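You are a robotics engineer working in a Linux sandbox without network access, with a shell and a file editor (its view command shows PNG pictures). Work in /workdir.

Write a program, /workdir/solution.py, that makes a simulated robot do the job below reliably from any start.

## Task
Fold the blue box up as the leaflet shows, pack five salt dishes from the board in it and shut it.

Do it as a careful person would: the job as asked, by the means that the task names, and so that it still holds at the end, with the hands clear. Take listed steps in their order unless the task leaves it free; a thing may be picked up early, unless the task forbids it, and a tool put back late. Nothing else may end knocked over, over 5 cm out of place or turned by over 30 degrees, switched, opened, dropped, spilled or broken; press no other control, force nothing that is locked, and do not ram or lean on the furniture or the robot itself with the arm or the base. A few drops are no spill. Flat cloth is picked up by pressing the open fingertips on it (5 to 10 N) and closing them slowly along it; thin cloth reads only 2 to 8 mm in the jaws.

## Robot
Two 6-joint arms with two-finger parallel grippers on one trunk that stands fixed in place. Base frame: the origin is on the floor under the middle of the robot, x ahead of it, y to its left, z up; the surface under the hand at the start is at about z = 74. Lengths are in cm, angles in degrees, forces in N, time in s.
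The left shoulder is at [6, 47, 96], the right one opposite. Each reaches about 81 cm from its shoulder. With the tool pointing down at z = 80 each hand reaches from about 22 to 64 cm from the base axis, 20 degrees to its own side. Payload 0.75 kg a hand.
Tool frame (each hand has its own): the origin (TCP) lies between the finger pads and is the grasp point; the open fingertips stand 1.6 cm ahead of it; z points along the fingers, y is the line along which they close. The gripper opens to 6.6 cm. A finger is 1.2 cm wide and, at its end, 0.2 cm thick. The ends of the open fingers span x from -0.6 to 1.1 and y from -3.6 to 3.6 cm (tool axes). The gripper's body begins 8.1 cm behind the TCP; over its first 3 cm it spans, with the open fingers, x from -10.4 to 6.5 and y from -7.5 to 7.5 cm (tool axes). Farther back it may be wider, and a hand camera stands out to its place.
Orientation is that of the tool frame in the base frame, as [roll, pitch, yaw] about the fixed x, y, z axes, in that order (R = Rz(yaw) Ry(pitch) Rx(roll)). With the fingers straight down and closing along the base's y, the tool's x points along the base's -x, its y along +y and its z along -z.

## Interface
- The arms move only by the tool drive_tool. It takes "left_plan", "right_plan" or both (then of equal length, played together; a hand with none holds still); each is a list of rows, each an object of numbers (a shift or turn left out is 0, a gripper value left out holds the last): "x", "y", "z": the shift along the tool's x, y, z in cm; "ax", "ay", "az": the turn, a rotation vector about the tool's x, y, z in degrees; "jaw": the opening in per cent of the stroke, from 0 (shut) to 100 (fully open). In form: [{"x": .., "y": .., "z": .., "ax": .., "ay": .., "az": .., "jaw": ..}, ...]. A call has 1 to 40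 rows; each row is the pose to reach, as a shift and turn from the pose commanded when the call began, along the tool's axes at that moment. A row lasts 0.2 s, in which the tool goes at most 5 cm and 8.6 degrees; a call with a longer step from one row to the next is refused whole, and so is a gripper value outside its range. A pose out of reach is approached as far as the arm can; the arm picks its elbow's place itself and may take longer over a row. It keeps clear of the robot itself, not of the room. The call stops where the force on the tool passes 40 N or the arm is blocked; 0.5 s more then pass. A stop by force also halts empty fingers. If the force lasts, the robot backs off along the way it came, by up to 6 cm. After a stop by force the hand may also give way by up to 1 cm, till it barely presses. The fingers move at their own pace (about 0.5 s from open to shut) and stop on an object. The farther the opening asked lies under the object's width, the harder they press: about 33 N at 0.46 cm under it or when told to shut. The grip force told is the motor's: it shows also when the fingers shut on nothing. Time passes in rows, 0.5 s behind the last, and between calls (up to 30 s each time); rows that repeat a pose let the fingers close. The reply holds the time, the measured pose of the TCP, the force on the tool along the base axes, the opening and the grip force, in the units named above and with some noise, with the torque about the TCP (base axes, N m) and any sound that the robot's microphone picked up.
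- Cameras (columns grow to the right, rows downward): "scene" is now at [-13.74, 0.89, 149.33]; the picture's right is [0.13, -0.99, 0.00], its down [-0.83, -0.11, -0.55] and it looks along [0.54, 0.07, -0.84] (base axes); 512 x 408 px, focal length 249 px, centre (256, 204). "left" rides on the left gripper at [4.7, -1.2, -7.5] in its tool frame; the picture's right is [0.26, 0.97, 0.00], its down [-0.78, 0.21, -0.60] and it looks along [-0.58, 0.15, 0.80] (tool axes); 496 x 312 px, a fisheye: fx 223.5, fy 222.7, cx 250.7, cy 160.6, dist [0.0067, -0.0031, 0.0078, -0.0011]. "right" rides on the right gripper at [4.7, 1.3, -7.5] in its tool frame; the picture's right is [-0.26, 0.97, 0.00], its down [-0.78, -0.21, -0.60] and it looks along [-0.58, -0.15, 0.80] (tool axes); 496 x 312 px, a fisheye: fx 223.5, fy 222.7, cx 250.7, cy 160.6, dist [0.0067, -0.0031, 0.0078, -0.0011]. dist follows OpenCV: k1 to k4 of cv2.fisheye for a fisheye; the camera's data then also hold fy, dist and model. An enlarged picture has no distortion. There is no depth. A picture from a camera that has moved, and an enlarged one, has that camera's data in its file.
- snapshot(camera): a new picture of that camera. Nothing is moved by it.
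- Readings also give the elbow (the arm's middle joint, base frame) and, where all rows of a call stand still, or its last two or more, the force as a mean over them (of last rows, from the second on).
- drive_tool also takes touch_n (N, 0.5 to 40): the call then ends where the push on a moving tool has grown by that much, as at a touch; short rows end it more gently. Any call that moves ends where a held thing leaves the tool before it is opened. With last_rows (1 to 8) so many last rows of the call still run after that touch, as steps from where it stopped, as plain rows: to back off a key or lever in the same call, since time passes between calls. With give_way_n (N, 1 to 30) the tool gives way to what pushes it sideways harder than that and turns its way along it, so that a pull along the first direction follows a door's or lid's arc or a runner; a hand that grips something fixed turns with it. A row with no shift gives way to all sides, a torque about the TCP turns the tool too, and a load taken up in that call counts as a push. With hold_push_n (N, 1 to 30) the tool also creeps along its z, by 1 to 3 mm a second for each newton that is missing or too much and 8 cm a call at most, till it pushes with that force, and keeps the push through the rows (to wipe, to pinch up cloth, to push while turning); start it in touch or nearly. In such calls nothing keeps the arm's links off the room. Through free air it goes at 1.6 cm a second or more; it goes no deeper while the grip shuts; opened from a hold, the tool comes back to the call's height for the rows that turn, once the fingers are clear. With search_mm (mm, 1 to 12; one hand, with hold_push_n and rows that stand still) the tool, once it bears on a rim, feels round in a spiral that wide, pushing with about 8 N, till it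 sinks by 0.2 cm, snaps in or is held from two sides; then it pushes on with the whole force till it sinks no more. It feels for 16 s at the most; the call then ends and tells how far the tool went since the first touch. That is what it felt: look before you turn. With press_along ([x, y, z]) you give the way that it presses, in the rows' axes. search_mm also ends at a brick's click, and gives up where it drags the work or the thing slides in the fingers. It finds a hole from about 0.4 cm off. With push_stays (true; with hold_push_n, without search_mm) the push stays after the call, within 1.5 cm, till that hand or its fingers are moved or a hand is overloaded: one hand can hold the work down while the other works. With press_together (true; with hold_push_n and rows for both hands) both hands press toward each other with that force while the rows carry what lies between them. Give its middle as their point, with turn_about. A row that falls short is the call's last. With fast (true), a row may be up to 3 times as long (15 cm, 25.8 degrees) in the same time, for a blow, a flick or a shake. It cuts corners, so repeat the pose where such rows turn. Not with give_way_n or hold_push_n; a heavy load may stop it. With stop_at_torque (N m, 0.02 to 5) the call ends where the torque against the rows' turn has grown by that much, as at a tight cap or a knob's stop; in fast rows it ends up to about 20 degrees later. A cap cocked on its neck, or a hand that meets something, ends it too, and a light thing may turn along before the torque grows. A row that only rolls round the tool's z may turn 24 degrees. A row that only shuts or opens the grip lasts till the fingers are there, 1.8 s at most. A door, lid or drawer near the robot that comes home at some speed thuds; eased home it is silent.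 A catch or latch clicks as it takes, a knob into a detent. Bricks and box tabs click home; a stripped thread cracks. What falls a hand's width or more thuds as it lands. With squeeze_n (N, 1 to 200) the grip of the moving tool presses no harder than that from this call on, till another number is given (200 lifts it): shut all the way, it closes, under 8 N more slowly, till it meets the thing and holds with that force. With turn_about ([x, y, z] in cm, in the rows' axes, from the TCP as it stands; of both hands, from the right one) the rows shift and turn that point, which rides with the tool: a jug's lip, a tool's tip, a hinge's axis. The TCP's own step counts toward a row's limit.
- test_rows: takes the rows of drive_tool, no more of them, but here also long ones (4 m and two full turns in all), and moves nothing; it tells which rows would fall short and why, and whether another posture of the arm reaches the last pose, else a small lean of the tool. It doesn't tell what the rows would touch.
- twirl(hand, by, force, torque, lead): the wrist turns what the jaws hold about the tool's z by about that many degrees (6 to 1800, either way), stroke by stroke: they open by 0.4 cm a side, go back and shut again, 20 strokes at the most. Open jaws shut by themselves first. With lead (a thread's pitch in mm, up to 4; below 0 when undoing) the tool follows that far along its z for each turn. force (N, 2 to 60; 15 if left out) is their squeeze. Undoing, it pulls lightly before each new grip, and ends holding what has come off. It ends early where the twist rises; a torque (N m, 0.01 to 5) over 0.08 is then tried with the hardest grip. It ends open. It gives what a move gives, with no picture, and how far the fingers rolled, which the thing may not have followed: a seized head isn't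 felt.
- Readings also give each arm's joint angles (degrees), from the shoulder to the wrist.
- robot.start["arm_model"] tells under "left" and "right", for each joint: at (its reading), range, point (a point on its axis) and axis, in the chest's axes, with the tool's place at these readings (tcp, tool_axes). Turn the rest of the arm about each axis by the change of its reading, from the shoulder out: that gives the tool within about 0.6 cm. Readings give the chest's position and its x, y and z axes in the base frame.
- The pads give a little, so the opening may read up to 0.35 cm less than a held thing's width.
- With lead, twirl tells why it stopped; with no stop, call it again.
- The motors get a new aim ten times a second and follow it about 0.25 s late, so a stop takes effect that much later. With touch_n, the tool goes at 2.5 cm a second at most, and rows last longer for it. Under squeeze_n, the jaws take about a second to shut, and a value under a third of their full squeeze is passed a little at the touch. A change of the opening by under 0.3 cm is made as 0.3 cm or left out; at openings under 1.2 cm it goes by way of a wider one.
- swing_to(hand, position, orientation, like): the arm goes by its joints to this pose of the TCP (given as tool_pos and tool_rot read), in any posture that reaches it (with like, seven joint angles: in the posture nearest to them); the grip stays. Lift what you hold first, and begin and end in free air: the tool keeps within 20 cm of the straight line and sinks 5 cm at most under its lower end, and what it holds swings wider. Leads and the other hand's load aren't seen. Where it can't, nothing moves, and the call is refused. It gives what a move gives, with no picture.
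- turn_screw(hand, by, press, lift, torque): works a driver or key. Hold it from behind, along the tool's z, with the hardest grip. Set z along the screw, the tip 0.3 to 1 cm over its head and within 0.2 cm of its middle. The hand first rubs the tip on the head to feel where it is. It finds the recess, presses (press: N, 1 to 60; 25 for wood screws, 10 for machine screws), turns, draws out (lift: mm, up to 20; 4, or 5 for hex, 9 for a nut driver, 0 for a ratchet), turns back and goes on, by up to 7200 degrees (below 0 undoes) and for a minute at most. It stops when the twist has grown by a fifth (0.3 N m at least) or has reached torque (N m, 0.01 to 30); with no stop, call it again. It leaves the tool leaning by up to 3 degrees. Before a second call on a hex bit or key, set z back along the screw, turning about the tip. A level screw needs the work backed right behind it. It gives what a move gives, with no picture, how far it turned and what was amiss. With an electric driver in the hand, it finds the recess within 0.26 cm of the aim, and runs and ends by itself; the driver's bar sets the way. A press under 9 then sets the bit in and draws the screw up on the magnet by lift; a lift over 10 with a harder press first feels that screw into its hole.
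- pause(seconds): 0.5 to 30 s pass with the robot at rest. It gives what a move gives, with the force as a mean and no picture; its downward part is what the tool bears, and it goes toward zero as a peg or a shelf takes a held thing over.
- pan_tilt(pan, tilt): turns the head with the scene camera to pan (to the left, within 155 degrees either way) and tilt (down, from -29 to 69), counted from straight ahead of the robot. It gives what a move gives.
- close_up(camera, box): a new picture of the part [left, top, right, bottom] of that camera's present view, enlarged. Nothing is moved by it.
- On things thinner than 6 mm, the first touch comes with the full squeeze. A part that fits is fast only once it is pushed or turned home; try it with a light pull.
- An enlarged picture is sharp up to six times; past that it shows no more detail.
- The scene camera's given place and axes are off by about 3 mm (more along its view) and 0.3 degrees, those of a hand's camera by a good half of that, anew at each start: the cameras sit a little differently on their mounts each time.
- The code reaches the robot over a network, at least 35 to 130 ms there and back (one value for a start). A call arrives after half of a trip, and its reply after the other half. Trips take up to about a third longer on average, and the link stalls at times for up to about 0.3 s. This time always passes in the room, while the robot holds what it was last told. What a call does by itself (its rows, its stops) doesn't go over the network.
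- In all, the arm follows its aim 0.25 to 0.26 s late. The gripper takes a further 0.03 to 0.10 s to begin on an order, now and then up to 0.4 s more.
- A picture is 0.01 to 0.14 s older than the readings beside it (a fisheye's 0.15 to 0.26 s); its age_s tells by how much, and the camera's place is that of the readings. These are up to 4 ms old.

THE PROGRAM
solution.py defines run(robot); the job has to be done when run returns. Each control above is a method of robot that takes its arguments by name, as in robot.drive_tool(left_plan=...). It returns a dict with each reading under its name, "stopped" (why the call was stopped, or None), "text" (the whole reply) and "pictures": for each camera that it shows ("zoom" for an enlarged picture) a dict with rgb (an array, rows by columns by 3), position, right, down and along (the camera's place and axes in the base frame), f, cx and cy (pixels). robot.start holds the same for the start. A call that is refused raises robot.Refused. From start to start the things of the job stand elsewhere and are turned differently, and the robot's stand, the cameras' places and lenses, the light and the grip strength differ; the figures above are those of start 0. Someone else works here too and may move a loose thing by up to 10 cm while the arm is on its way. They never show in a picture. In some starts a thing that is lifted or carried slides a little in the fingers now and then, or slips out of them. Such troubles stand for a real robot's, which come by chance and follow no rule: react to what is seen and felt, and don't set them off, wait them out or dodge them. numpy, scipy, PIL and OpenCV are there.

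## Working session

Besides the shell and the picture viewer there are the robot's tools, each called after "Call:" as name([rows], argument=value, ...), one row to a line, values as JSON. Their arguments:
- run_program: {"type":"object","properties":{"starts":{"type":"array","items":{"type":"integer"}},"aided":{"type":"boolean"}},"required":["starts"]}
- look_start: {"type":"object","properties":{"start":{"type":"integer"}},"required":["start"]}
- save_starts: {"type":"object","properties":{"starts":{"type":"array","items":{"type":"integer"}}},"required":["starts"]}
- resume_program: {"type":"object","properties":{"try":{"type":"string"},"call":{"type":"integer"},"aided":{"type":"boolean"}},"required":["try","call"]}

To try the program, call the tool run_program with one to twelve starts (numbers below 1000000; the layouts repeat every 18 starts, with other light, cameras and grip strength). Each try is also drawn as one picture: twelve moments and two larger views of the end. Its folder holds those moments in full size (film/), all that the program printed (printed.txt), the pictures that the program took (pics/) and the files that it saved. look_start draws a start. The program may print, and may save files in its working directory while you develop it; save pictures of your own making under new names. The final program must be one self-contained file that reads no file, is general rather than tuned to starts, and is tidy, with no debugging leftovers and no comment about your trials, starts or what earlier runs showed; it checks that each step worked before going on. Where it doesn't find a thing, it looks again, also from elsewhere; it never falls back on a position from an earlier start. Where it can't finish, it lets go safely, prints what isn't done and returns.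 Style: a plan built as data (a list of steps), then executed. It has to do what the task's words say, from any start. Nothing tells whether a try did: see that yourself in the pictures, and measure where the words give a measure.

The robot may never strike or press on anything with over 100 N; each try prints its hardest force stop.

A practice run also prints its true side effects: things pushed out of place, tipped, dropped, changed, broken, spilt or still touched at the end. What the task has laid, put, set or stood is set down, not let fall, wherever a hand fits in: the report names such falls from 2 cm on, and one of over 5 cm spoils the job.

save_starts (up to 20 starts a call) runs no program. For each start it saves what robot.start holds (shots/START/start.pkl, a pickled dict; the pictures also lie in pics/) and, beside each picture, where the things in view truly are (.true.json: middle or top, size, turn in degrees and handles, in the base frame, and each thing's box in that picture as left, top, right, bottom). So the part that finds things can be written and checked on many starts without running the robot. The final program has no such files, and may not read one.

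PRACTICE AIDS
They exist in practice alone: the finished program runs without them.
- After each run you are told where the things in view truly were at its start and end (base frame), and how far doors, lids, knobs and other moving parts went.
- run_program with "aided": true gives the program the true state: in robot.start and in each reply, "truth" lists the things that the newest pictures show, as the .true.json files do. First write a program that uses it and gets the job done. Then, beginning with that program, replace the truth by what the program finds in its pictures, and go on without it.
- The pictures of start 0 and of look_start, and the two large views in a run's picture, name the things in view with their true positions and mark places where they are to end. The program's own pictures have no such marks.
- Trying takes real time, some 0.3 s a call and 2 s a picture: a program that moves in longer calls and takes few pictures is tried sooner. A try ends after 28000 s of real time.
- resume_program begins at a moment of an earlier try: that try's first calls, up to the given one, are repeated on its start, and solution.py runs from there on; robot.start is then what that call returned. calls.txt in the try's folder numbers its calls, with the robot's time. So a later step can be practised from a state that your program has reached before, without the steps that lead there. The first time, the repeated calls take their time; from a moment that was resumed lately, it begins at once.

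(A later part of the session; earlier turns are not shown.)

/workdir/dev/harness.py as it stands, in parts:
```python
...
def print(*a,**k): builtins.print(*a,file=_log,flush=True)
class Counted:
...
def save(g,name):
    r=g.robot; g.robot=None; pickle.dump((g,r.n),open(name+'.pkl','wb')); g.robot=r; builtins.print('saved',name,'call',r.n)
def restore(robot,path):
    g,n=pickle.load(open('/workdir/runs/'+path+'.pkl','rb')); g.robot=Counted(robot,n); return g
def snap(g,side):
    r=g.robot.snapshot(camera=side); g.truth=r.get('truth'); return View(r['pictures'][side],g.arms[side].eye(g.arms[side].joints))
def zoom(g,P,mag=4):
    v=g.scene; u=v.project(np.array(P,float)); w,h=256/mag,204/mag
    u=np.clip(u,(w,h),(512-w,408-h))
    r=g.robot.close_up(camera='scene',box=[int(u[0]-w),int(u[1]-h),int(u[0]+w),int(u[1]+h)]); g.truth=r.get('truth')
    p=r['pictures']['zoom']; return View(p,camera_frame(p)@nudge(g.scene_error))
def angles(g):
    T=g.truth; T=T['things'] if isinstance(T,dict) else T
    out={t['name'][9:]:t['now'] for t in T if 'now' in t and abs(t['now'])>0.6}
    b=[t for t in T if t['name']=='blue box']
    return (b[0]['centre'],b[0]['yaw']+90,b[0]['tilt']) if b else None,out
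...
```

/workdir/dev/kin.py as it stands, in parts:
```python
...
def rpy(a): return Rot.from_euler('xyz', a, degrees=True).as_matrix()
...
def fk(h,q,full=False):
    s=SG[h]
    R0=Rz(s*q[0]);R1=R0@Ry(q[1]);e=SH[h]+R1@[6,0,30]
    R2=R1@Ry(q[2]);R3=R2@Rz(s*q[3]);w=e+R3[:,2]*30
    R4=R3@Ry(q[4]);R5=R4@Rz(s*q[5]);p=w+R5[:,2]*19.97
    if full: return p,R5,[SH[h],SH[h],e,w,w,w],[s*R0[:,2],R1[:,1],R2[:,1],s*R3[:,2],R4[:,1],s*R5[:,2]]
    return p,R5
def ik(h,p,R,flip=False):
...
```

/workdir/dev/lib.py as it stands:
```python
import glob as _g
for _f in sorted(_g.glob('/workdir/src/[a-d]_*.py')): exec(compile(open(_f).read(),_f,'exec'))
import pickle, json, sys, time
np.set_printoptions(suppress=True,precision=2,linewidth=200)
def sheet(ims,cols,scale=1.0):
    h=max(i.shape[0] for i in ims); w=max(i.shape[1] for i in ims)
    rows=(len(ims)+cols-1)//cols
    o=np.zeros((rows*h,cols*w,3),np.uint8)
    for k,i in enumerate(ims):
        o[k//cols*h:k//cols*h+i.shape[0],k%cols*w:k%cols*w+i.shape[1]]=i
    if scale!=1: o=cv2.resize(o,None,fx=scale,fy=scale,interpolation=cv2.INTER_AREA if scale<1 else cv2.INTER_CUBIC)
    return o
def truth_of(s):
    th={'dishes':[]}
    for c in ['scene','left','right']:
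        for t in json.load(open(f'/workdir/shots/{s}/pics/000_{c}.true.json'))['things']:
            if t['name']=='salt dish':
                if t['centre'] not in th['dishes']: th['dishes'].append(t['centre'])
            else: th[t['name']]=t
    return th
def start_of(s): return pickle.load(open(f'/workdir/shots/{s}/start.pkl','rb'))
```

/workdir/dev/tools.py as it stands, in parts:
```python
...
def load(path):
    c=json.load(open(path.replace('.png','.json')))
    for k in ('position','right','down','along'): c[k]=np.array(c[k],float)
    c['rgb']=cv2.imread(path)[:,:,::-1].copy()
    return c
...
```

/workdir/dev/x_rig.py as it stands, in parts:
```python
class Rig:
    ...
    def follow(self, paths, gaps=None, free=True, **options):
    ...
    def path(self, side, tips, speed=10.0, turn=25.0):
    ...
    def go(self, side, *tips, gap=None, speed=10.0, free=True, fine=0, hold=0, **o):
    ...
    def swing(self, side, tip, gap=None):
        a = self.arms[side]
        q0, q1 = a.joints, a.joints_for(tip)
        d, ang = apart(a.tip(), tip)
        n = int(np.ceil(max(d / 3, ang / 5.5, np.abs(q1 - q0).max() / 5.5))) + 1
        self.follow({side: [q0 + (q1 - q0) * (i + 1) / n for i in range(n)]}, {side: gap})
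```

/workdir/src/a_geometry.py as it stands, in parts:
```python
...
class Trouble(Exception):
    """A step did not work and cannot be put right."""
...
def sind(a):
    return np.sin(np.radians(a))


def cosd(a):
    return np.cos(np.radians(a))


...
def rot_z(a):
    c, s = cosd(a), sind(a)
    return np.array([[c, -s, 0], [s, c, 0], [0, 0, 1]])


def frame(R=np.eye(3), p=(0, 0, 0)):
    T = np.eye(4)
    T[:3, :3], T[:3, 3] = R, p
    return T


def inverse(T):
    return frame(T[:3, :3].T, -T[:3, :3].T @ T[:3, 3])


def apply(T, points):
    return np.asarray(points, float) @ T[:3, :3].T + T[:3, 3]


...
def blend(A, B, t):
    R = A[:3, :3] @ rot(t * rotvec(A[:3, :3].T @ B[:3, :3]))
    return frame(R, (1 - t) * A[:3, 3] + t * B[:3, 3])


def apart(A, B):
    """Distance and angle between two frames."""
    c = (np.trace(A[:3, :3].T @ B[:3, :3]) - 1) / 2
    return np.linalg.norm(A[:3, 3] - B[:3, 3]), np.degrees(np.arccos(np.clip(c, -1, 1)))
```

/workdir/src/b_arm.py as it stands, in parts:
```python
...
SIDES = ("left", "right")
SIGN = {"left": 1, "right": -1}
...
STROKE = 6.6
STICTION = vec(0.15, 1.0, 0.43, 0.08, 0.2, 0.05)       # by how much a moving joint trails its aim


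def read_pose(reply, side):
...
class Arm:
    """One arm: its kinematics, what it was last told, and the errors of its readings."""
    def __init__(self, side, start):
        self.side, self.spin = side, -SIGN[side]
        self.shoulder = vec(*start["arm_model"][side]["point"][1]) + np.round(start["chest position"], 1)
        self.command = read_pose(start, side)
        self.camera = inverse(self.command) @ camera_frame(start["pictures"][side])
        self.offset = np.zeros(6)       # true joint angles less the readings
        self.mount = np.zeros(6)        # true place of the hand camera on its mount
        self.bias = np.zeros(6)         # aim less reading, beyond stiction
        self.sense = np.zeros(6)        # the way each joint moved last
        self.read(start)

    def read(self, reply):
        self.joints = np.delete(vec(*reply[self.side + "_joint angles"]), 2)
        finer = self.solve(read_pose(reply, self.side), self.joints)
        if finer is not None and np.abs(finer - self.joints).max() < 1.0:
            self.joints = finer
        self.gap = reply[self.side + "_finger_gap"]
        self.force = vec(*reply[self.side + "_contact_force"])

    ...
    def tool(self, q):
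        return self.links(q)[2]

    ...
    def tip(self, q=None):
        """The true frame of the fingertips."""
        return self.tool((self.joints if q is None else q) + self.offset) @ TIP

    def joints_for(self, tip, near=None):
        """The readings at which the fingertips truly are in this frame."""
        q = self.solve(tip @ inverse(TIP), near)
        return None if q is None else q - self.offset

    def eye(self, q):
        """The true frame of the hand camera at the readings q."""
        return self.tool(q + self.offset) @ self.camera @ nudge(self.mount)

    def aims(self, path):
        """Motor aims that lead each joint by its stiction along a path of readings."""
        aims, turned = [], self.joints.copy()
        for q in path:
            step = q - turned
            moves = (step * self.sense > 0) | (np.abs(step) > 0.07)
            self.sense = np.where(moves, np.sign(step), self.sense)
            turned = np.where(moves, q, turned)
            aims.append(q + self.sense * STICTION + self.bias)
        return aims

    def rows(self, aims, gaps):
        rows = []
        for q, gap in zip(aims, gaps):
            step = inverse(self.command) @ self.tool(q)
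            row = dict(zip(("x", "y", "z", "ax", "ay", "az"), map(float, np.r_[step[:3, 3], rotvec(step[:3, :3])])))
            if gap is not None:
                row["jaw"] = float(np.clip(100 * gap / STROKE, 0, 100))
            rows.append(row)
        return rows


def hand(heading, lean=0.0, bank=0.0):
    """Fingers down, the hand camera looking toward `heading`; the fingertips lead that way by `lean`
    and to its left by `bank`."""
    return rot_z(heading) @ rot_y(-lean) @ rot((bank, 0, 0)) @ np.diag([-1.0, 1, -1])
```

View /workdir/v/a.png

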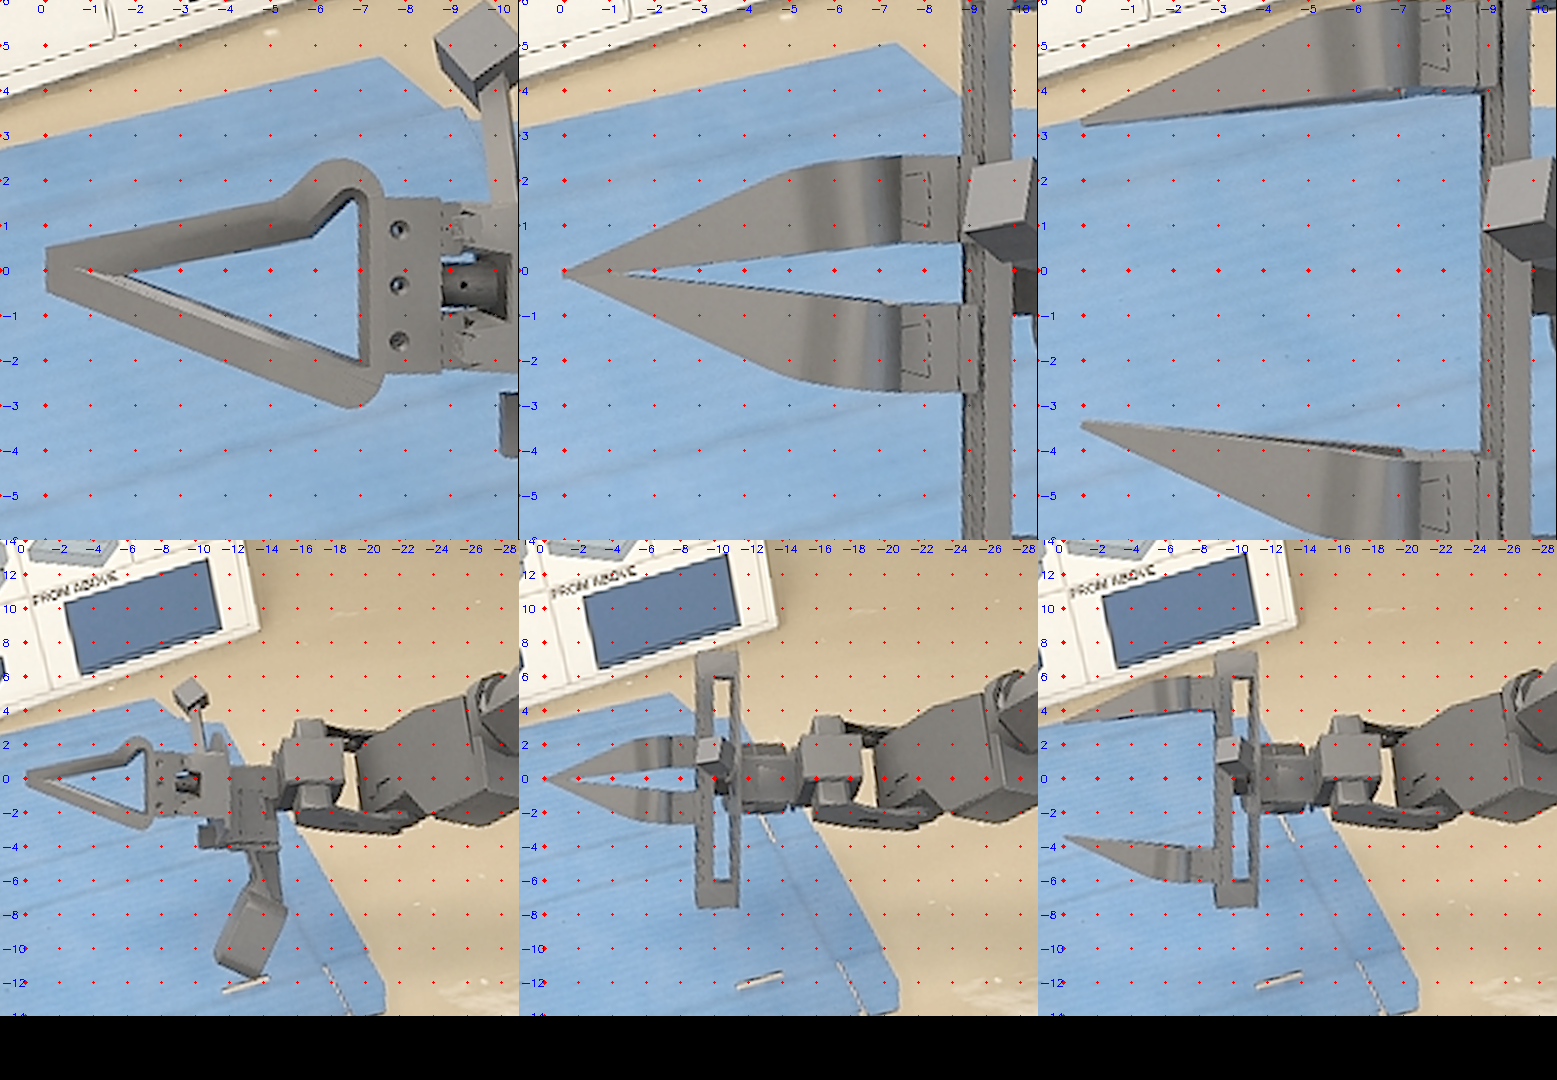

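```bash
cd /workdir && cat >> dev/harness.py <<'EOF'
def at(g,p,R,finger=0.0):
    """pose in box axes, with the point (0,finger,0) of the tip frame at p"""
    return g.box.pose@frame(R,p)@frame(p=(0,-finger,0))
def rel(g,side,finger=0.0):
    return apply(inverse(g.box.pose)@g.arms[side].tip(),(0,finger,0))
_k=[0]
def peek(g,tag,P,mag=6,side=None,finger=0):
    v=zoom(g,apply(g.box.pose,P),mag); _k[0]+=1
    im=v.rgb[:,:,::-1].copy(); cv2.putText(im,tag,(5,20),0,0.6,(0,0,255),2); cv2.imwrite('p%02d.png'%_k[0],im)
    print(tag,angles(g),*( (rel(g,side,finger),g.arms[side].force,g.arms[side].gap) if side else ()))
EOF
cat > dev/sheet.py <<'EOF'
exec(open('/workdir/dev/lib.py').read())
import glob
run=sorted(glob.glob('/workdir/runs/*'))[-1] if len(sys.argv)<2 or sys.argv[1]=='-' else '/workdir/runs/'+sys.argv[1]
f=sorted(glob.glob(run+'/p[0-9]*.png'))
if len(sys.argv)>2: f=[f[int(i)-1] for i in sys.argv[2].split(',')]
if f: cv2.imwrite('/workdir/v/a.png',sheet([cv2.imread(x) for x in f],4 if len(f)>6 else 3,0.75 if len(f)>6 else 0.9))
print(run); print(open(run+'/log.txt').read()[-6000:])
EOF
cat > solution.py <<'EOF'
import sys; sys.path.insert(0,'/workdir/dev')
from harness import *
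def run(robot):
    g=restore(robot,'007_start8/cal')
    R=hand(-60,15); g.swing('left',at(g,(0,6,6),R),0)
    print(g.go('left',at(g,(0,6,1),R),fine=2))
    for z in (0.5,0.3,0.1,-0.1,-0.3,-0.6):
        g.follow({'left':[g.arms['left'].joints_for(at(g,(0,6,z),R))]},free=False); print('left z',z,rel(g,'left'),g.arms['left'].force)
    R=hand(0,0,50); f=-3.35
    g.swing('right',at(g,(0,-18,6),R,f),STROKE)
    print(g.go('right',at(g,(0,-18,1),R,f),fine=2))
    a=g.arms['right']
    for z in (0.5,0.3,0.1,-0.1,-0.3):
        g.follow({'right':[a.joints_for(at(g,(0,-18,z),R,f))]},free=False); print('right z',z,rel(g,'right',f),a.force)
    save(g,'down')
    for y in (-17.2,-16.9,-16.6,-16.3,-16.0,-15.5):
        g.follow({'right':[a.joints_for(at(g,(0,y,-0.15),R,f))]},free=False); peek(g,'y%.1f'%y,(0,-16,1),6,'right',f)
    save(g,'under')
EOF
```

```text
(no output)
```

Call:
resume_program(try="007_start8", call=34, aided=true)

```text
start 8: the program ran to its end; ended at 84 s after 31 calls; force stops 0; side effects: gift box is still touched; gift box right side is still touched; picture: runs/008_start8/film.png
truly, at the start (base frame, cm): blue box middle [35.4, -13.8, 74.1], turned -86.0 degrees; salt dish middle [46.4, 22.6, 76.4], turned -100.0 degrees; blue box inside top [35.6, -13.8, 74.3], turned -86.0 degrees; salt dish middle [33.2, 17.3, 76.4], turned -100.0 degrees; salt dish middle [38.5, 24.0, 76.4], turned -100.0 degrees; salt dish middle [41.1, 15.8, 76.4], turned -100.0 degrees; salt dish middle [30.6, 25.5, 76.4], turned -100.0 degrees; board middle [37.8, 20.3, 74.6], turned -100.0 degrees; blue box left side middle [34.2, 1.3, 74.1], turned to 0.0 degrees (shut 90.0, open 0.0); blue box left back ear middle [42.3, 1.9, 74.1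], turned to 0.0 degrees (shut 90.0, open 0.0); blue box left front ear middle [26.0, 0.6, 74.1], turned to 0.0 degrees (shut 90.0, open 0.0); blue box back wall middle [43.5, -13.1, 74.1], turned to -0.0 degrees (shut 90.0, open 0.0); blue box front wall middle [27.3, -14.4, 74.1], turned to -0.0 degrees (shut 90.0, open 0.0); blue box wall top middle [25.0, -14.6, 74.1], turned to -0.0 degrees (shut 90.0, open 0.0); blue box inner wall middle [22.8, -14.8, 74.1], turned to 0.0 degrees (shut 90.0, open 0.0); blue box left lid wing middle [50.3, 1.6, 74.1], turned to 0.0 degrees (shut 90.0, open 0.0)
truly, at the end (base frame, cm): blue box middle [35.7, -13.2, 74.1], turned -86.0 degrees; salt dish middle [46.4, 22.6, 76.4], turned -100.0 degrees; blue box inside top [35.8, -13.2, 74.3], turned -86.0 degrees; salt dish middle [33.2, 17.3, 76.4], turned -100.0 degrees; salt dish middle [38.5, 24.0, 76.4], turned -100.0 degrees; salt dish middle [41.1, 15.8, 76.4], turned -100.0 degrees; salt dish middle [30.6, 25.5, 76.4], turned -100.0 degrees; blue box right side middle [36.8, -28.3, 74.2], turned to 0.0 degrees (shut 90.0, open 0.0); blue box right back ear middle [44.9, -27.6, 74.2], turned to 0.3 degrees (shut 90.0, open 0.0); blue box right front ear middle [28.6, -28.9, 74.2], turned to 0.0 degrees (shut 90.0, open 0.0); blue box left side middle [34.5, 1.9, 74.2], turned to 0.2 degrees (shut 90.0, open 0.0); blue box back wall middle [43.8, -12.6, 74.2], turned to 0.2 degrees (shut 90.0, open 0.0); blue box front wall middle [27.6, -13.9, 74.2], turned to 0.3 degrees (shut 90.0, open 0.0); blue box wall top middle [25.3, -14.0, 74.2], turned to -0.0 degrees (shut 90.0, open 0.0); blue box left back ear middle [42.5, 2.4, 74.2], turned to 0.2 degrees (shut 90.0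, open 0.0); blue box left front ear middle [26.3, 1.2, 74.2], turned to 0.0 degrees (shut 90.0, open 0.0)
truly, parts that move: blue box left side turns from 90 (shut) to 0 (open) degrees: 0 at the start, 0 to 0.2 on the way, 0.2 at the end; blue box left back ear turns from 90 (shut) to 0 (open) degrees: 0 at the start, 0 to 0.2 on the way, 0.2 at the end; blue box left front ear turns from 90 (shut) to 0 (open) degrees: 0 at the start, 0 to 0 on the way, 0 at the end; blue box back wall turns from 90 (shut) to 0 (open) degrees: -0 at the start, -0 to 0.2 on the way, 0.2 at the end; blue box front wall turns from 90 (shut) to 0 (open) degrees: -0 at the start, -0 to 0.3 on the way, 0.3 at the end; blue box wall top turns from 90 (shut) to 0 (open) degrees: -0 at the start, -0 to -0 on the way, -0 at the end; blue box inner wall turns from 90 (shut) to 0 (open) degrees: 0 at the start, 0 to 0 on the way, -0 at the end; blue box left lid wing turns from 90 (shut) to 0 (open) degrees: 0 at the start, 0 to 0 on the way, 0 at the end
saved down call 53
saved under call 65
```

```bash
cd /workdir && python3 dev/sheet.py
```

```text
/workdir/runs/008_start8
[ 0.09  0.18 -0.35]
left z 0.5 [0.14 6.07 0.69] [ 2.2 -3.8 -1.7]
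left z 0.3 [0.12 6.05 0.36] [ 2.5 -3.3  5. ]
left z 0.1 [0.2  5.82 0.38] [-11.1  23.6   5.8]
left z -0.1 [0.24 5.76 0.34] [  8.6 -16.   10.3]
left z -0.3 [0.24 5.76 0.34] [  6.2 -11.   10.2]
left z -0.6 [0.29 5.68 0.36] [ 3.9 -5.6 11.6]
[-0.02  0.04 -0.01]
right z 0.5 [ -0.09 -17.98   0.45] [ 0.5 -1.3  6.5]
right z 0.3 [  0.07 -18.     0.18] [-10.    0.7   7.2]
right z 0.1 [  0.06 -17.89   0.11] [ 5.7 -1.8  5.9]
right z -0.1 [  0.07 -17.91   0.09] [-0.4 -0.7 10.5]
right z -0.3 [  0.05 -17.95   0.03] [-3.5 -2.8 16.8]
y-17.2 (([35.6, -14.0, 74.1], 5.0, 0), {}) [  0.16 -17.82   0.06] [  1.6 -14.2  14.6] 6.49
y-16.9 (([35.6, -14.0, 74.1], 5.0, 0), {}) [  0.27 -17.62   0.04] [  1.2 -17.8  18. ] 6.47
y-16.6 (([35.6, -14.0, 74.1], 5.0, 0), {}) [  0.31 -17.47   0.06] [  0.  -17.9  18.1] 6.47
y-16.3 (([35.6, -14.0, 74.1], 5.0, 0), {}) [  0.41 -17.19   0.04] [ -0.8 -16.9  15.9] 6.51
y-16.0 (([35.6, -13.9, 74.1], 5.0, 0), {}) [  0.56 -17.14   0.06] [  1.2 -21.9  17.7] 6.51
y-15.5 (([35.7, -13.2, 74.1], 4.0, 0), {}) [  0.54 -16.45   0.08] [  2.  -15.7  15. ] 6.53
```

```bash
cd /workdir && python3 dev/sheet.py - 1,5,6 >/dev/null; cat > dev/kp.py <<'EOF'
import sys; sys.path.insert(0,'dev')
from kin import *
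import pickle
np.set_printoptions(suppress=True,precision=2,linewidth=200,sign=' ')
for run in sys.argv[1:]:
  L=pickle.load(open(run+'/fr.pkl','rb'))
  for b in range(4):
    D=L[43*b:43*b+43]; S=[]
    for i,(h,tag,qs,r) in enumerate(D):
        if qs is not None: qc=qs[-1]
        q=ik(h,np.array(r[h+'_tool_pos']),rpy(r[h+'_tool_rot']))
        p,R,O,A=fk(h,q,True)
        J=np.array([np.r_[np.cross(a,(p-o)/100),a] for o,a in zip(O,A)])
        S.append((qc-q,J@np.r_[r[h+'_contact_force'],r[h+'_wrist_torque']]))
    lag=np.array([s[0] for s in S]);t=-np.array([s[1] for s in S])
    fit=[np.polyfit(lag[:,j],t[:,j],1) for j in range(6)]
    print(h[0],'Nm/deg',np.array([f[0] for f in fit]),'icpt',np.array([f[1] for f in fit]),'res',np.array([np.std(t[:,j]-np.polyval(fit[j],lag[:,j])) for j in range(6)]),'tau range',np.percentile(t,8,axis=0),np.percentile(t,92,axis=0))
EOF
python3 dev/kp.py runs/005_start11 runs/005_start5
```

```text
r Nm/deg [ 0.93 -0.54  7.96  0.6  -2.4   0.06] icpt [ 0.04 -0.67 -0.67  0.15 -0.13  0.02] res [ 0.22  0.65  1.92  0.15  2.27  0.07] tau range [-0.39 -1.56 -5.05 -0.26 -2.72 -0.09] [ 0.43  0.5   4.66  0.34  2.84  0.11]
r Nm/deg [ 1.03  0.56  7.54  0.39 -2.8   0.19] icpt [ 0.02 -0.41 -0.78 -0.03 -0.78  0.03] res [ 0.35  1.5   1.81  0.13  1.91  0.07] tau range [-0.39 -2.5  -5.07 -0.14 -2.65 -0.12] [ 0.59  2.19  4.37  0.28  2.71  0.12]
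r Nm/deg [ 1.06  0.44  6.74  0.78 -1.54  0.12] icpt [ 0.02 -0.46  0.65  0.62  0.48 -0.03] res [ 0.21  1.18  1.11  0.23  1.53  0.06] tau range [-0.39 -2.46 -4.54 -0.33 -2.   -0.09] [ 0.37  1.35  4.12  0.41  2.58  0.11]
l Nm/deg [ 1.51  1.15  8.09 -0.11 -2.76  0.03] icpt [ 0.08 -0.42 -0.11  0.04 -0.52 -0.01] res [ 0.36  1.52  1.69  0.09  1.53  0.06] tau range [-0.44 -3.54 -4.78 -0.1  -2.32 -0.1 ] [ 0.83  2.48  4.29  0.16  2.39  0.07]
r Nm/deg [ 0.5  -0.32  7.99  0.59 -2.12  0.05] icpt [ 0.03 -0.55  2.09  0.28  0.32 -0.  ] res [ 0.24  0.52  1.47  0.14  2.26  0.05] tau range [-0.33 -1.47 -4.78 -0.2  -2.76 -0.07] [ 0.38 -0.05  4.64  0.36  3.12  0.09]
r Nm/deg [ 0.73  0.61  8.05  0.15 -1.56  0.1 ] icpt [ 0.02 -0.67  0.61  0.05 -0.51 -0.  ] res [ 0.25  1.56  1.72  0.14  2.    0.06] tau range [-0.28 -3.21 -5.2  -0.16 -2.79 -0.1 ] [ 0.39  2.15  4.57  0.2   2.7   0.08]
r Nm/deg [ 0.47  0.36  5.4   0.6  -0.25  0.02] icpt [-0.08 -0.7   1.22  0.56 -0.03 -0.  ] res [ 0.23  1.23  2.15  0.18  1.63  0.06] tau range [-0.42 -2.53 -4.49 -0.25 -1.99 -0.07] [ 0.31  1.51  4.32  0.34  2.47  0.09]
l Nm/deg [ 1.35  1.19  5.91  0.07 -1.31  0.04] icpt [ 0.18 -0.2  -0.55  0.01 -0.43  0.02] res [ 0.46  1.43  1.98  0.1   1.7   0.05] tau range [-0.54 -3.66 -4.62 -0.1  -2.42 -0.06] [ 0.82  2.39  4.25  0.17  2.46  0.07]
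```

View /workdir/v/a.png

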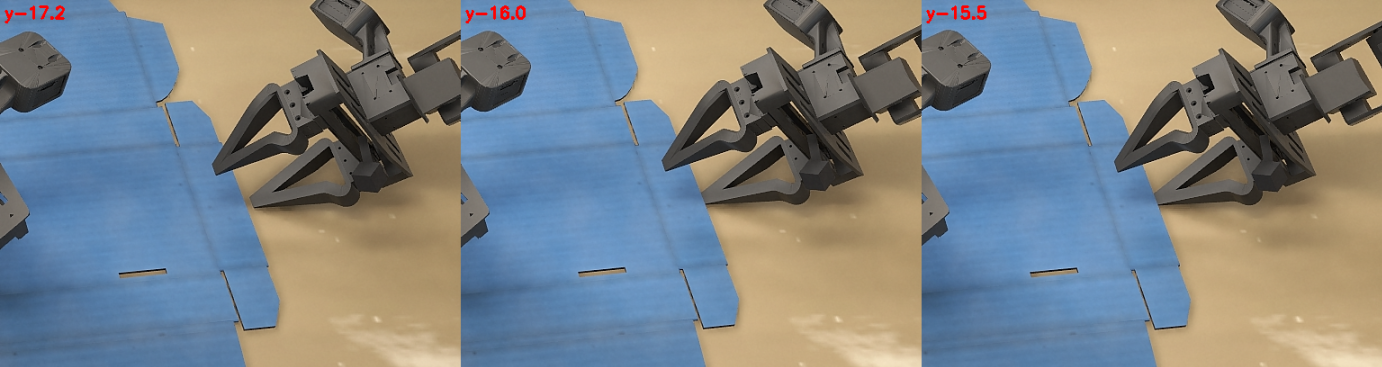

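```bash
cd /workdir && cat >> dev/harness.py <<'EOF'
def press(g,side,T,depth):
    """from just above T: go down with the joints' stiction taken up in the downward sense"""
    a=g.arms[side]; up=frame(p=(0,0,0.3))@T; q0=a.joints_for(up); q1=a.joints_for(T); q2=a.joints_for(frame(p=(0,0,-depth))@T)
    g.follow({side:[q0,q1,(q1+q2)/2,q2]},free=False)
EOF
cat > solution.py <<'EOF'
import sys; sys.path.insert(0,'/workdir/dev')
from harness import *
def run(robot):
    g=restore(robot,'007_start8/cal')
    R=hand(-60,15); g.swing('left',at(g,(0,6,6),R),0)
    g.go('left',at(g,(0,6,1),R),fine=1)
    press(g,'left',at(g,(0,6,0.3),R),1.2); print(rel(g,'left'),g.arms['left'].force)
    save(g,'held')
    R=hand(0,0,50); f=-3.35
    g.swing('right',at(g,(0,-18,6),R,f),STROKE)
    g.go('right',at(g,(0,-17.6,1),R,f),fine=1)
    print(g.go('right',at(g,(0,-17.6,0.14),R,f),speed=2,fine=2))
    save(g,'down')
    r=3.55
    arc=lambda t: at(g,(0,-HALF_Y-r*cosd(t),0.14+r*sind(t)),R,f)
    g.go('right',arc(0),speed=2,free=False); peek(g,'0',(0,-16,1),6,'right',f); print(rel(g,'left'))
    for t0,t1 in ((0,10),(10,20),(20,30)):
        g.go('right',*[arc(t) for t in np.linspace(t0,t1,4)[1:]],speed=2,free=False); peek(g,str(t1),(0,-16,1),6,'right',f); print(rel(g,'left'))
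    g.go('right',frame(p=(0,-2,0))@arc(30),speed=4); peek(g,'rel',(0,-16,1),6,'right',f)
    save(g,'lifted')
EOF
```

```text
(no output)
```

Call:
resume_program(try="007_start8", call=34, aided=true)

```text
start 8: the program ran to its end; ended at 80 s after 20 calls; force stops 0; side effects: gift box is still touched; picture: runs/009_start8/film.png
truly, at the start (base frame, cm): blue box middle [35.4, -13.8, 74.1], turned -86.0 degrees; salt dish middle [46.4, 22.6, 76.4], turned -100.0 degrees; blue box inside top [35.6, -13.8, 74.3], turned -86.0 degrees; salt dish middle [33.2, 17.3, 76.4], turned -100.0 degrees; salt dish middle [38.5, 24.0, 76.4], turned -100.0 degrees; salt dish middle [41.1, 15.8, 76.4], turned -100.0 degrees; salt dish middle [30.6, 25.5, 76.4], turned -100.0 degrees; board middle [37.8, 20.3, 74.6], turned -100.0 degrees; blue box left side middle [34.2, 1.3, 74.1], turned to 0.0 degrees (shut 90.0, open 0.0); blue box left back ear middle [42.3, 1.9, 74.1], turned to 0.0 degrees (shut 90.0, open 0.0); blue box left front ear middle [26.0, 0.6, 74.1], turned to 0.0 degrees (shut 90.0, open 0.0); blue box back wall middle [43.5, -13.1, 74.1], turned to -0.0 degrees (shut 90.0, open 0.0); blue box front wall middle [27.3, -14.4, 74.1], turned to -0.0 degrees (shut 90.0, open 0.0); blue box wall top middle [25.0, -14.6, 74.1], turned to -0.0 degrees (shut 90.0, open 0.0); blue box inner wall middle [22.8, -14.8, 74.1], turned to 0.0 degrees (shut 90.0, open 0.0); blue box left lid wing middle [50.3, 1.6, 74.1], turned to 0.0 degrees (shut 90.0, open 0.0)
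truly, at the end (base frame, cm): blue box middle [35.5, -14.0, 74.1], turned -86.0 degrees; salt dish middle [46.4, 22.6, 76.4], turned -100.0 degrees; blue box inside top [35.7, -14.0, 74.3], turned -86.0 degrees; salt dish middle [33.2, 17.3, 76.4], turned -100.0 degrees; salt dish middle [38.5, 24.0, 76.4], turned -100.0 degrees; salt dish middle [41.1, 15.8, 76.4], turned -100.0 degrees; salt dish middle [30.6, 25.5, 76.4], turned -100.0 degrees; blue box right side middle [36.6, -29.1, 74.3], turned to 3.5 degrees (shut 90.0, open 0.0); blue box left side middle [34.4, 1.0, 74.1], turned to 0.0 degrees (shut 90.0, open 0.0); blue box right back ear middle [44.6, -28.5, 74.3], turned to 0.1 degrees (shut 90.0, open 0.0); blue box right front ear middle [28.4, -29.7, 74.3], turned to 0.0 degrees (shut 90.0, open 0.0); blue box back wall middle [43.6, -13.4, 74.1], turned to 0.0 degrees (shut 90.0, open 0.0); blue box front wall middle [27.4, -14.7, 74.2], turned to 0.0 degrees (shut 90.0, open 0.0); blue box left back ear middle [42.4, 1.6, 74.2], turned to 0.0 degrees (shut 90.0, open 0.0); blue box wall top middle [25.1, -14.8, 74.2], turned to -0.0 degrees (shut 90.0, open 0.0); blue box left front ear middle [26.2, 0.4, 74.2], turned to 0.0 degrees (shut 90.0, open 0.0)
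truly, parts that move: blue box left side turns from 90 (shut) to 0 (open) degrees: 0 at the start, 0 to 0 on the way, 0 at the end; blue box left back ear turns from 90 (shut) to 0 (open) degrees: 0 at the start, 0 to 0 on the way, 0 at the end; blue box left front ear turns from 90 (shut) to 0 (open) degrees: 0 at the start, 0 to 0 on the way, 0 at the end; blue box back wall turns from 90 (shut) to 0 (open) degrees: -0 at the start, -0 to 0.1 on the way, 0 at the end; blue box front wall turns from 90 (shut) to 0 (open) degrees: -0 at the start, -0 to -0 on the way, 0 at the end; blue box wall top turns from 90 (shut) to 0 (open) degrees: -0 at the start, -0 to -0 on the way, -0 at the end; blue box inner wall turns from 90 (shut) to 0 (open) degrees: 0 at the start, 0 to 0 on the way, -0 at the end; blue box left lid wing turns from 90 (shut) to 0 (open) degrees: 0 at the start, 0 to 0 on the way, 0 at the end
saved held call 38
saved down call 44
saved lifted call 54
```

```bash
cd /workdir && python3 dev/sheet.py
```

```text
/workdir/runs/009_start8
[0.23 5.69 0.38] [-9.7 21.6 12. ]
[ 0.12  0.11 -0.  ]
0 (([35.5, -14.1, 74.1], 4.0, 0), {}) [  0.2  -17.2    0.11] [10.8 -6.8 -9.5] 6.59
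[0.26 5.55 0.37]
10 (([35.5, -14.1, 74.1], 4.0, 0), {'right side': 4.6}) [  0.17 -17.13   0.56] [  9.1  -6.6 -12.6] 6.59
[0.26 5.54 0.37]
20 (([35.5, -14.1, 74.1], 4.0, 0), {'right side': 12.0}) [  0.15 -17.06   1.06] [ 12.9  -8.8 -13.9] 6.59
[0.26 5.54 0.37]
30 (([35.5, -14.0, 74.1], 4.0, 0), {'right side': 20.4}) [  0.11 -16.87   1.58] [ 12.1  -8.8 -13.4] 6.59
[0.26 5.52 0.37]
rel (([35.5, -14.0, 74.1], 4.0, 0), {'right side': 3.5}) [ -0.29 -18.13   1.8 ] [  6.1   1.2 -11.2] 6.59
```

```bash
cd /workdir && cat > solution.py <<'EOF'
import sys; sys.path.insert(0,'/workdir/dev')
from harness import *
def run(robot):
    g=restore(robot,'009_start8/down')
    R=hand(0,0,50); f=-3.35
    arc=lambda t,r,n=0,R=R,f=f: at(g,(0,-HALF_Y-0.2-r*cosd(t)-n*sind(t),0.14+r*sind(t)-n*cosd(t)),R,f)
    g.go('right',arc(0,3.3),speed=2,free=False)
    g.go('right',*[arc(t,3.3) for t in np.linspace(0,50,11)[1:]],speed=3,free=False); peek(g,'50',(0,-16,1),6,'right',f); print(rel(g,'left'))
    g.go('right',arc(50,5.5),speed=4); peek(g,'rel',(0,-16,1),6,'right',f)
    R=hand(0,0,40)
    g.go('right',at(g,(0,-18.5,3),R,f),gap=0)
    A=lambda t,r=3.0: arc(t,r,0.2,R,0)
    g.go('right',at(g,(0,-18.5,0.7),R),at(g,(0,-16.3,0.7),R),speed=4)
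    t0=15
    for t1 in (70,90,110,130,150):
        g.go('right',*[A(t) for t in np.arange(t0,t1+1,5)],speed=3,free=False); peek(g,str(t1),(0,-14,1),6,'right')
        t0=t1-50
        g.go('right',*[A(t) for t in np.arange(t1,t0-1,-5)],speed=5,free=False); peek(g,'rel',(0,-14,1),6,'right')
    g.robot.pause(seconds=20); peek(g,'20s',(0,-14,1),6,'right')
    g.robot.pause(seconds=30);g.robot.pause(seconds=30); peek(g,'80s',(0,-14,1),6,'right')
EOF
```

```text
(no output)
```

Call:
resume_program(try="009_start8", call=44, aided=true)

```text
start 8: the program ran to its end; ended at 195 s after 32 calls; force stops 0; side effects: gift box is still touched; gift box right side is still touched; picture: runs/010_start8/film.png
truly, at the start (base frame, cm): blue box middle [35.4, -13.8, 74.1], turned -86.0 degrees; salt dish middle [46.4, 22.6, 76.4], turned -100.0 degrees; blue box inside top [35.6, -13.8, 74.3], turned -86.0 degrees; salt dish middle [33.2, 17.3, 76.4], turned -100.0 degrees; salt dish middle [38.5, 24.0, 76.4], turned -100.0 degrees; salt dish middle [41.1, 15.8, 76.4], turned -100.0 degrees; salt dish middle [30.6, 25.5, 76.4], turned -100.0 degrees; board middle [37.8, 20.3, 74.6], turned -100.0 degrees; blue box left side middle [34.2, 1.3, 74.1], turned to 0.0 degrees (shut 90.0, open 0.0); blue box left back ear middle [42.3, 1.9, 74.1], turned to 0.0 degrees (shut 90.0, open 0.0); blue box left front ear middle [26.0, 0.6, 74.1], turned to 0.0 degrees (shut 90.0, open 0.0); blue box back wall middle [43.5, -13.1, 74.1], turned to -0.0 degrees (shut 90.0, open 0.0); blue box front wall middle [27.3, -14.4, 74.1], turned to -0.0 degrees (shut 90.0, open 0.0); blue box wall top middle [25.0, -14.6, 74.1], turned to -0.0 degrees (shut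 90.0, open 0.0); blue box inner wall middle [22.8, -14.8, 74.1], turned to 0.0 degrees (shut 90.0, open 0.0); blue box left lid wing middle [50.3, 1.6, 74.1], turned to 0.0 degrees (shut 90.0, open 0.0)
truly, at the end (base frame, cm): blue box middle [35.7, -13.9, 74.1], turned -85.0 degrees; salt dish middle [46.4, 22.6, 76.4], turned -100.0 degrees; blue box inside top [35.9, -13.8, 74.3], turned -85.0 degrees; salt dish middle [33.2, 17.3, 76.4], turned -100.0 degrees; salt dish middle [38.5, 24.0, 76.4], turned -100.0 degrees; salt dish middle [41.1, 15.8, 76.4], turned -100.0 degrees; salt dish middle [30.6, 25.5, 76.4], turned -100.0 degrees; blue box right side middle [36.9, -26.6, 76.1], turned to 100.5 degrees (shut 90.0, open 0.0); blue box right front ear middle [28.6, -27.4, 76.1], turned to -1.0 degrees (shut 90.0, open 0.0); blue box right back ear middle [44.9, -25.9, 76.1], turned to -1.0 degrees (shut 90.0, open 0.0); blue box left side middle [34.4, 1.2, 74.2], turned to 0.1 degrees (shut 90.0, open 0.0); blue box back wall middle [43.8, -13.1, 74.1], turned to 0.0 degrees (shut 90.0, open 0.0); blue box front wall middle [27.6, -14.6, 74.1], turned to 0.0 degrees (shut 90.0, open 0.0); blue box wall top middle [25.3, -14.8, 74.2], turned to -0.0 degrees (shut 90.0, open 0.0); blue box left back ear middle [42.4, 1.9, 74.2], turned to 0.1 degrees (shut 90.0, open 0.0); blue box left front ear middle [26.2, 0.4, 74.2], turned to -0.0 degrees (shut 90.0, open 0.0)
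truly, parts that move: blue box left side turns from 90 (shut) to 0 (open) degrees: 0 at the start, 0 to 0.1 on the way, 0.1 at the end; blue box left back ear turns from 90 (shut) to 0 (open) degrees: 0 at the start, 0 to 0.1 on the way, 0.1 at the end; blue box left front ear turns from 90 (shut) to 0 (open) degrees: 0 at the start, 0 to 0 on the way, -0 at the end; blue box back wall turns from 90 (shut) to 0 (open) degrees: -0 at the start, -0 to 0.1 on the way, 0 at the end; blue box front wall turns from 90 (shut) to 0 (open) degrees: -0 at the start, -0 to -0 on the way, 0 at the end; blue box wall top turns from 90 (shut) to 0 (open) degrees: -0 at the start, -0 to -0 on the way, -0 at the end; blue box inner wall turns from 90 (shut) to 0 (open) degrees: 0 at the start, 0 to 0 on the way, -0 at the end; blue box left lid wing turns from 90 (shut) to 0 (open) degrees: 0 at the start, 0 to 0 on the way, 0 at the end
```

```bash
cd /workdir && python3 dev/sheet.py
```

```text
/workdir/runs/010_start8
50 (([35.6, -14.0, 74.1], 5.0, 0), {'right side': 38.0}) [  0.26 -16.28   2.6 ] [ 12.7 -11.9  -6.2] 6.59
[0.29 5.55 0.38]
rel (([35.6, -14.0, 74.1], 5.0, 0), {'right side': 13.3}) [  0.05 -16.82   4.28] [ 11.2   2.2 -10. ] 6.59
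70 (([35.7, -13.7, 74.1], 5.0, 0), {'right side': 67.3}) [  0.15 -14.57   3.06] [ 13.   -3.8 -10.6] 0.0
rel (([35.7, -13.7, 74.1], 5.0, 0), {'right side': 35.9}) [  0.11 -15.99   1.16] [-10.3  -2.7   8.7] 0.0
90 (([35.7, -13.8, 74.1], 5.0, 0), {'right side': 85.4}) [ -0.04 -13.53   3.04] [-2.3 -6.  -3.9] 0.0
rel (([35.7, -13.8, 74.1], 5.0, 0), {'right side': 52.2}) [ -0.   -15.3    2.04] [-12.7  -1.    6.4] 0.0
110 (([35.7, -13.8, 74.1], 5.0, 0), {'right side': 104.2}) [  0.15 -12.5    3.24] [-10.3  -7.2   7.1] 0.0
rel (([35.7, -13.8, 74.1], 5.0, 0), {'right side': 67.3}) [ -0.01 -14.55   2.88] [5.  1.  4.7] 0.0
130 (([35.7, -13.8, 74.1], 5.0, 0), {'right side': 123.6}) [  0.07 -11.5    2.86] [-9.4 -6.9  8.9] 0.0
rel (([35.7, -13.8, 74.1], 5.0, 0), {'right side': 80.4}) [ -0.02 -13.88   3.19] [3.7 0.8 4.1] 0.0
150 (([35.7, -13.8, 74.1], 5.0, 0), {'right side': 139.7, 'right front ear': -9.2, 'right back ear': -9.1}) [  0.08 -10.82   2.25] [ -9.8 -12.7  14.1] 0.0
rel (([35.7, -13.8, 74.1], 5.0, 0), {'right side': 101.9, 'right front ear': -1.1, 'right back ear': -1.1}) [  0.07 -12.69   3.22] [ 12.5   2.1 -10.9] 0.0
20s (([35.7, -13.8, 74.1], 5.0, 0), {'right side': 100.8, 'right front ear': -1.1, 'right back ear': -1.1}) [  0.07 -12.69   3.22] [ 12.5   2.1 -10.9] 0.0
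80s (([35.7, -13.9, 74.1], 5.0, 0), {'right side': 100.5, 'right front ear': -1.0, 'right back ear': -1.0}) [  0.07 -12.69   3.22] [ 12.5   2.1 -10.9] 0.0
```

```bash
cd /workdir && python3 - <<'EOF'
s=open('src/b_arm.py').read()
s=s.replace('''STICTION = vec(0.15, 1.0, 0.43, 0.08, 0.2, 0.05)       # by how much a moving joint trails its aim
''','''STICTION = vec(0.15, 1.0, 0.43, 0.08, 0.2, 0.05)       # by how much a moving joint trails its aim
STIFFNESS = vec(75, 460, 400, 135, 65, 18)              # of the joints, N cm per degree
''')
a=s.index('    def aims(self, path)'); b=s.index('    def rows(')
s=s[:a]+'''    def give(self, q, force):
        """By how much the aims must lead for the fingertips to push with this force."""
        if not np.any(force):
            return np.zeros(6)
        slope = np.array([self.tip(q + d)[:3, 3] - self.tip(q - d)[:3, 3] for d in 0.5 * np.eye(6)])
        return np.degrees(slope @ force) / STIFFNESS

    def aims(self, path, forces):
        """Motor aims along a path of readings, each joint leading by its stiction."""
        aims, turned = [], self.goal
        for q, force in zip(path, forces):
            step = q - turned
            moves = (step * self.sense > 0) | (np.abs(step) > 0.07)
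            self.sense = np.where(moves, np.sign(step), self.sense)
            turned = np.where(moves, q, turned)
            aims.append(q + self.sense * STICTION + self.bias + self.give(q, force))
        self.goal = path[-1]
        return aims

'''+s[b:]
s=s.replace("        self.read(start)\n","        self.read(start)\n        self.goal = self.joints         # the readings it was last sent to\n        self.push = np.zeros(3)         # the force it was last told to exert\n        self.opening = self.gap         # the opening it was last told\n")
open('src/b_arm.py','w').write(s)
EOF
cat > dev/x_rig.py <<'EOF'
class Rig:
    def __init__(self, robot):
        self.robot = robot
        self.arms = {s: Arm(s, robot.start) for s in SIDES}

    def play(self, tracks, free=True, **options):
        """tracks: side -> list of (readings, gap, force)"""
        n = max(len(t) for t in tracks.values())
        for k in range(0, n, 40):
            plans, last = {}, {}
            for s, t in tracks.items():
                a = self.arms[s]
                path, gaps, forces = zip(*(t + [t[-1]] * (n - len(t)))[k:k + 40])
                aims = a.aims(path, forces)
                plans[s + "_plan"] = a.rows(aims, gaps)
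                last[s] = aims[-1], a.joints
                a.push = forces[-1]
                a.opening = gaps[-1]
            r = self.robot.drive_tool(**plans, **options)
            for s in SIDES:
                self.arms[s].read(r)
            for s, (aim, before) in last.items():
                a = self.arms[s]
                a.command = a.tool(aim)
                if free and not np.any(a.push):
                    a.bias += np.where(np.abs(a.joints - before) > 0.2, 0.5 * (aim - a.joints - a.sense * STICTION - a.bias), 0)
            extra = [l for l in r["text"].split("\n") if not l.startswith(("time_s", "left_", "right_", "chest", "head", "left joints", "right joints"))]
            if extra or r["stopped"]: print("NOTE", r["stopped"], extra)

    def track(self, side, points, speed=10.0, turn=25.0):
        """points: T or (T, gap) or (T, gap, force)"""
        a = self.arms[side]
        T0, g0, f0, q, out = a.tip(a.goal), a.opening, a.push, a.goal, []
        for p in points:
            p = p if isinstance(p, tuple) else (p,)
            T, g1, f1 = p + (g0, np.zeros(3))[len(p) - 1:]
            g1 = g0 if g1 is None else g1
            d, ang = apart(T0, T)
            n = max(1, int(np.ceil(max(d / speed, ang / turn, abs(g1 - g0) / 8, np.linalg.norm(f1 - f0) / 20) / 0.2 - 1e-6)))
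            for i in range(1, n + 1):
                t = i / n
                q = a.joints_for(blend(T0, T, t), q)
                if q is None: raise Trouble("out of reach")
                out.append((q, g0 + t * (g1 - g0), f0 + t * (f1 - f0)))
            T0, g0, f0 = T, g1, f1
        return out

    def go(self, side, *points, speed=10.0, free=True, fine=0, hold=0, **o):
        t = self.track(side, points, speed)
        self.play({side: t + [t[-1]] * hold}, free, **o)
        a = self.arms[side]
        for _ in range(fine):
            if apart(a.tip(), a.tip(a.goal))[0] < 0.08: break
            a.goal = a.joints
            self.play({side: [t[-1]]})
        return a.tip()[:3, 3] - a.tip(a.goal)[:3, 3]

    def swing(self, side, tip, gap=None):
        a = self.arms[side]
        q0, q1 = a.goal, a.joints_for(tip)
        d, ang = apart(a.tip(), tip)
        n = int(np.ceil(max(d / 3, ang / 5.5, np.abs(q1 - q0).max() / 5.5))) + 1
        self.play({side: [(q0 + (q1 - q0) * (i + 1) / n, a.opening if gap is None else gap, np.zeros(3)) for i in range(n)]})
EOF
python3 - <<'EOF'
s=open('/workdir/dev/harness.py').read()
s=s[:s.index('def press(')]
s=s.replace("g.robot=Counted(robot,n); return g","""g.robot=Counted(robot,n)
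    for a in g.arms.values():
        if not hasattr(a,'goal'): a.goal=a.joints; a.push=np.zeros(3); a.opening=6.6
    return g""")
s+='''
TN={'front wall':'front','wall top':'top','inner wall':'inner','back wall':'back','left lid wing':'left wing','right lid wing':'right wing','tuck flap':'tuck','tuck':'tuck','lid tuck':'tuck'}
def things(g):
    T=g.truth; return T['things'] if isinstance(T,dict) else T
def true_box(g,T=None):
    """update the box from the truth"""
    T=T or things(g); A=[];B=[]
    for t in T:
        n=t['name'][9:]; n=TN.get(n,n)
        if 'now' in t and n in g.box.angles: g.box.angles[n]=t['now']
        loc={'':(0,0),'left side':(0,HALF_Y),'right side':(0,-HALF_Y),'front':(-HALF_X,0),'back':(HALF_X,0)}.get(n) if t['name'].startswith('blue box') else None
        if loc is not None: A.append(loc); B.append((t.get('pivot') or t['centre'])[:2])
    if len(A)>=3:
        A=np.array(A,float);B=np.array(B);a=A-A.mean(0);b=B-B.mean(0)
        yaw=np.degrees(np.arctan2((a[:,0]*b[:,1]-a[:,1]*b[:,0]).sum(),(a*b).sum())); R=rot_z(yaw)
        p=B.mean(0)-R[:2,:2]@A.mean(0)
        if not hasattr(g,'fudge'): g.fudge=g.box.pose[:2,3]-p
        g.box.pose=frame(R,(*(p+g.fudge),g.box.pose[2,3]))
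def angles(g):
    T=things(g)
    out=' '.join('%s=%.0f'%(''.join(w[0] for w in t['name'][9:].split()) if t['name'][9:11] in('le','ri') else t['name'][9:],t['now']) for t in T if 'now' in t and abs(t['now'])>1.5)
    b=[t for t in T if t['name']=='blue box']
    return '%s %s tilt %s | %s'%(b[0]['centre'],b[0]['yaw']+90,b[0]['tilt'],out) if b else out
def look(g,tag,P=(2,0,2),mag=3.5,side=None,finger=0): peek(g,tag,P,mag,side,finger); true_box(g)
OTHER={'left':'right','right':'left'}
def rise(g,side,z=9):
    a=g.arms[side]; T=a.tip(a.goal); 
    if np.any(a.push): g.go(side,T,free=False)
    g.go(side,frame(p=(0,0,max(0.1,g.box.pose[2,3]+z-T[2,3])))@T,speed=12)
def hold(g,side,x,y,lean=20,F=10,z=9,heading=None,gap=STROKE):
    s=SIGN[side]; R=hand(-90*s if heading is None else heading,lean)
    rise(g,side,z); g.swing(side,at(g,(x,y,z),R),gap)
    g.go(side,at(g,(x,y,1.2),R))
    zz=CARD+0.1+0.5*sind(lean)
    g.go(side,at(g,(x,y,zz),R),(at(g,(x,y,zz-0.1),R),None,vec(0,0,-F)),speed=2,free=False); print('hold',side,rel(g,side),g.arms[side].force)
'''
open('/workdir/dev/harness.py','w').write(s)
EOF
cat > dev/steps1.py <<'EOF'
from harness import *
def side_wall(g,side):
    s=SIGN[side]; R=hand(0,0,-s*35); out=g.box.pose[:3,1]*s
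    arc=lambda t,r,n=0: at(g,(0,s*(HALF_Y+r*cosd(t)+n*sind(t)),CARD/2+r*sind(t)-n*cosd(t)),R)
    rise(g,side); g.swing(side,at(g,(0,s*17.8,7),R),0)
    g.go(side,at(g,(0,s*17.7,1),R))
    print(g.go(side,at(g,(0,s*17.7,0.1),R),speed=2))
    F=lambda t: -4*(out*cosd(t)+Z_AXIS*sind(t))
    g.go(side,arc(0,3.95),(arc(0,3.85),0,F(0)),speed=2,free=False); print('edge',rel(g,side))
    g.go(side,*[(arc(t,3.85),0,F(t)) for t in np.linspace(0,45,10)[1:]],speed=3,free=False); look(g,'lift',side=side)
    g.go(side,arc(45,3.85),arc(45,5.2),arc(20,5.2),arc(6,5),speed=5); look(g,'rel',side=side)
    g.go(side,arc(6,3.5),*[arc(t,3.2,0.15) for t in np.arange(10,141,5)],speed=4,free=False); look(g,'over',side=side)
    g.go(side,*[arc(t,3.2,0.15) for t in np.arange(140,69,-10)],arc(70,6),speed=6); look(g,'rel',side=side)
def ear(g,side,e):
    s=SIGN[side]; R=hand(-90*s,15)
    arc=lambda t,r,n,z=2.0: at(g,(e*(EAR_X+r*cosd(t)+n*sind(t)),s*(HALF_Y-r*sind(t)+n*cosd(t)),z),R)
    rise(g,side,7); g.swing(side,arc(0,2.8,2.2,7),0); g.go(side,arc(0,2.8,2.2))
    g.go(side,*[arc(t,2.8,1.0) for t in np.arange(0,141,10)],speed=5,free=False); look(g,'ear',side=side)
    g.go(side,*[arc(t,2.8,1.0) for t in np.arange(130,69,-10)],arc(70,2.8,1.0,7),speed=8); look(g,'rel',side=side)
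EOF
cat > solution.py <<'EOF'
import sys; sys.path.insert(0,'/workdir/dev')
from steps1 import *
def run(robot):
    g=restore(robot,'007_start8/cal'); look(g,'start')
    hold(g,'left',0,5); side_wall(g,'right'); rise(g,'left'); g.swing('left',at(g,(0,18,12),hand(-60,20)))
    hold(g,'right',0,-3); side_wall(g,'left'); save(g,'sides')
    ear(g,'left',-1); ear(g,'left',1); rise(g,'right');g.swing('right',at(g,(0,-18,12),hand(60,20)))
    hold(g,'left',0,5); ear(g,'right',-1); ear(g,'right',1); save(g,'ears')
EOF
```

```text
(no output)
```

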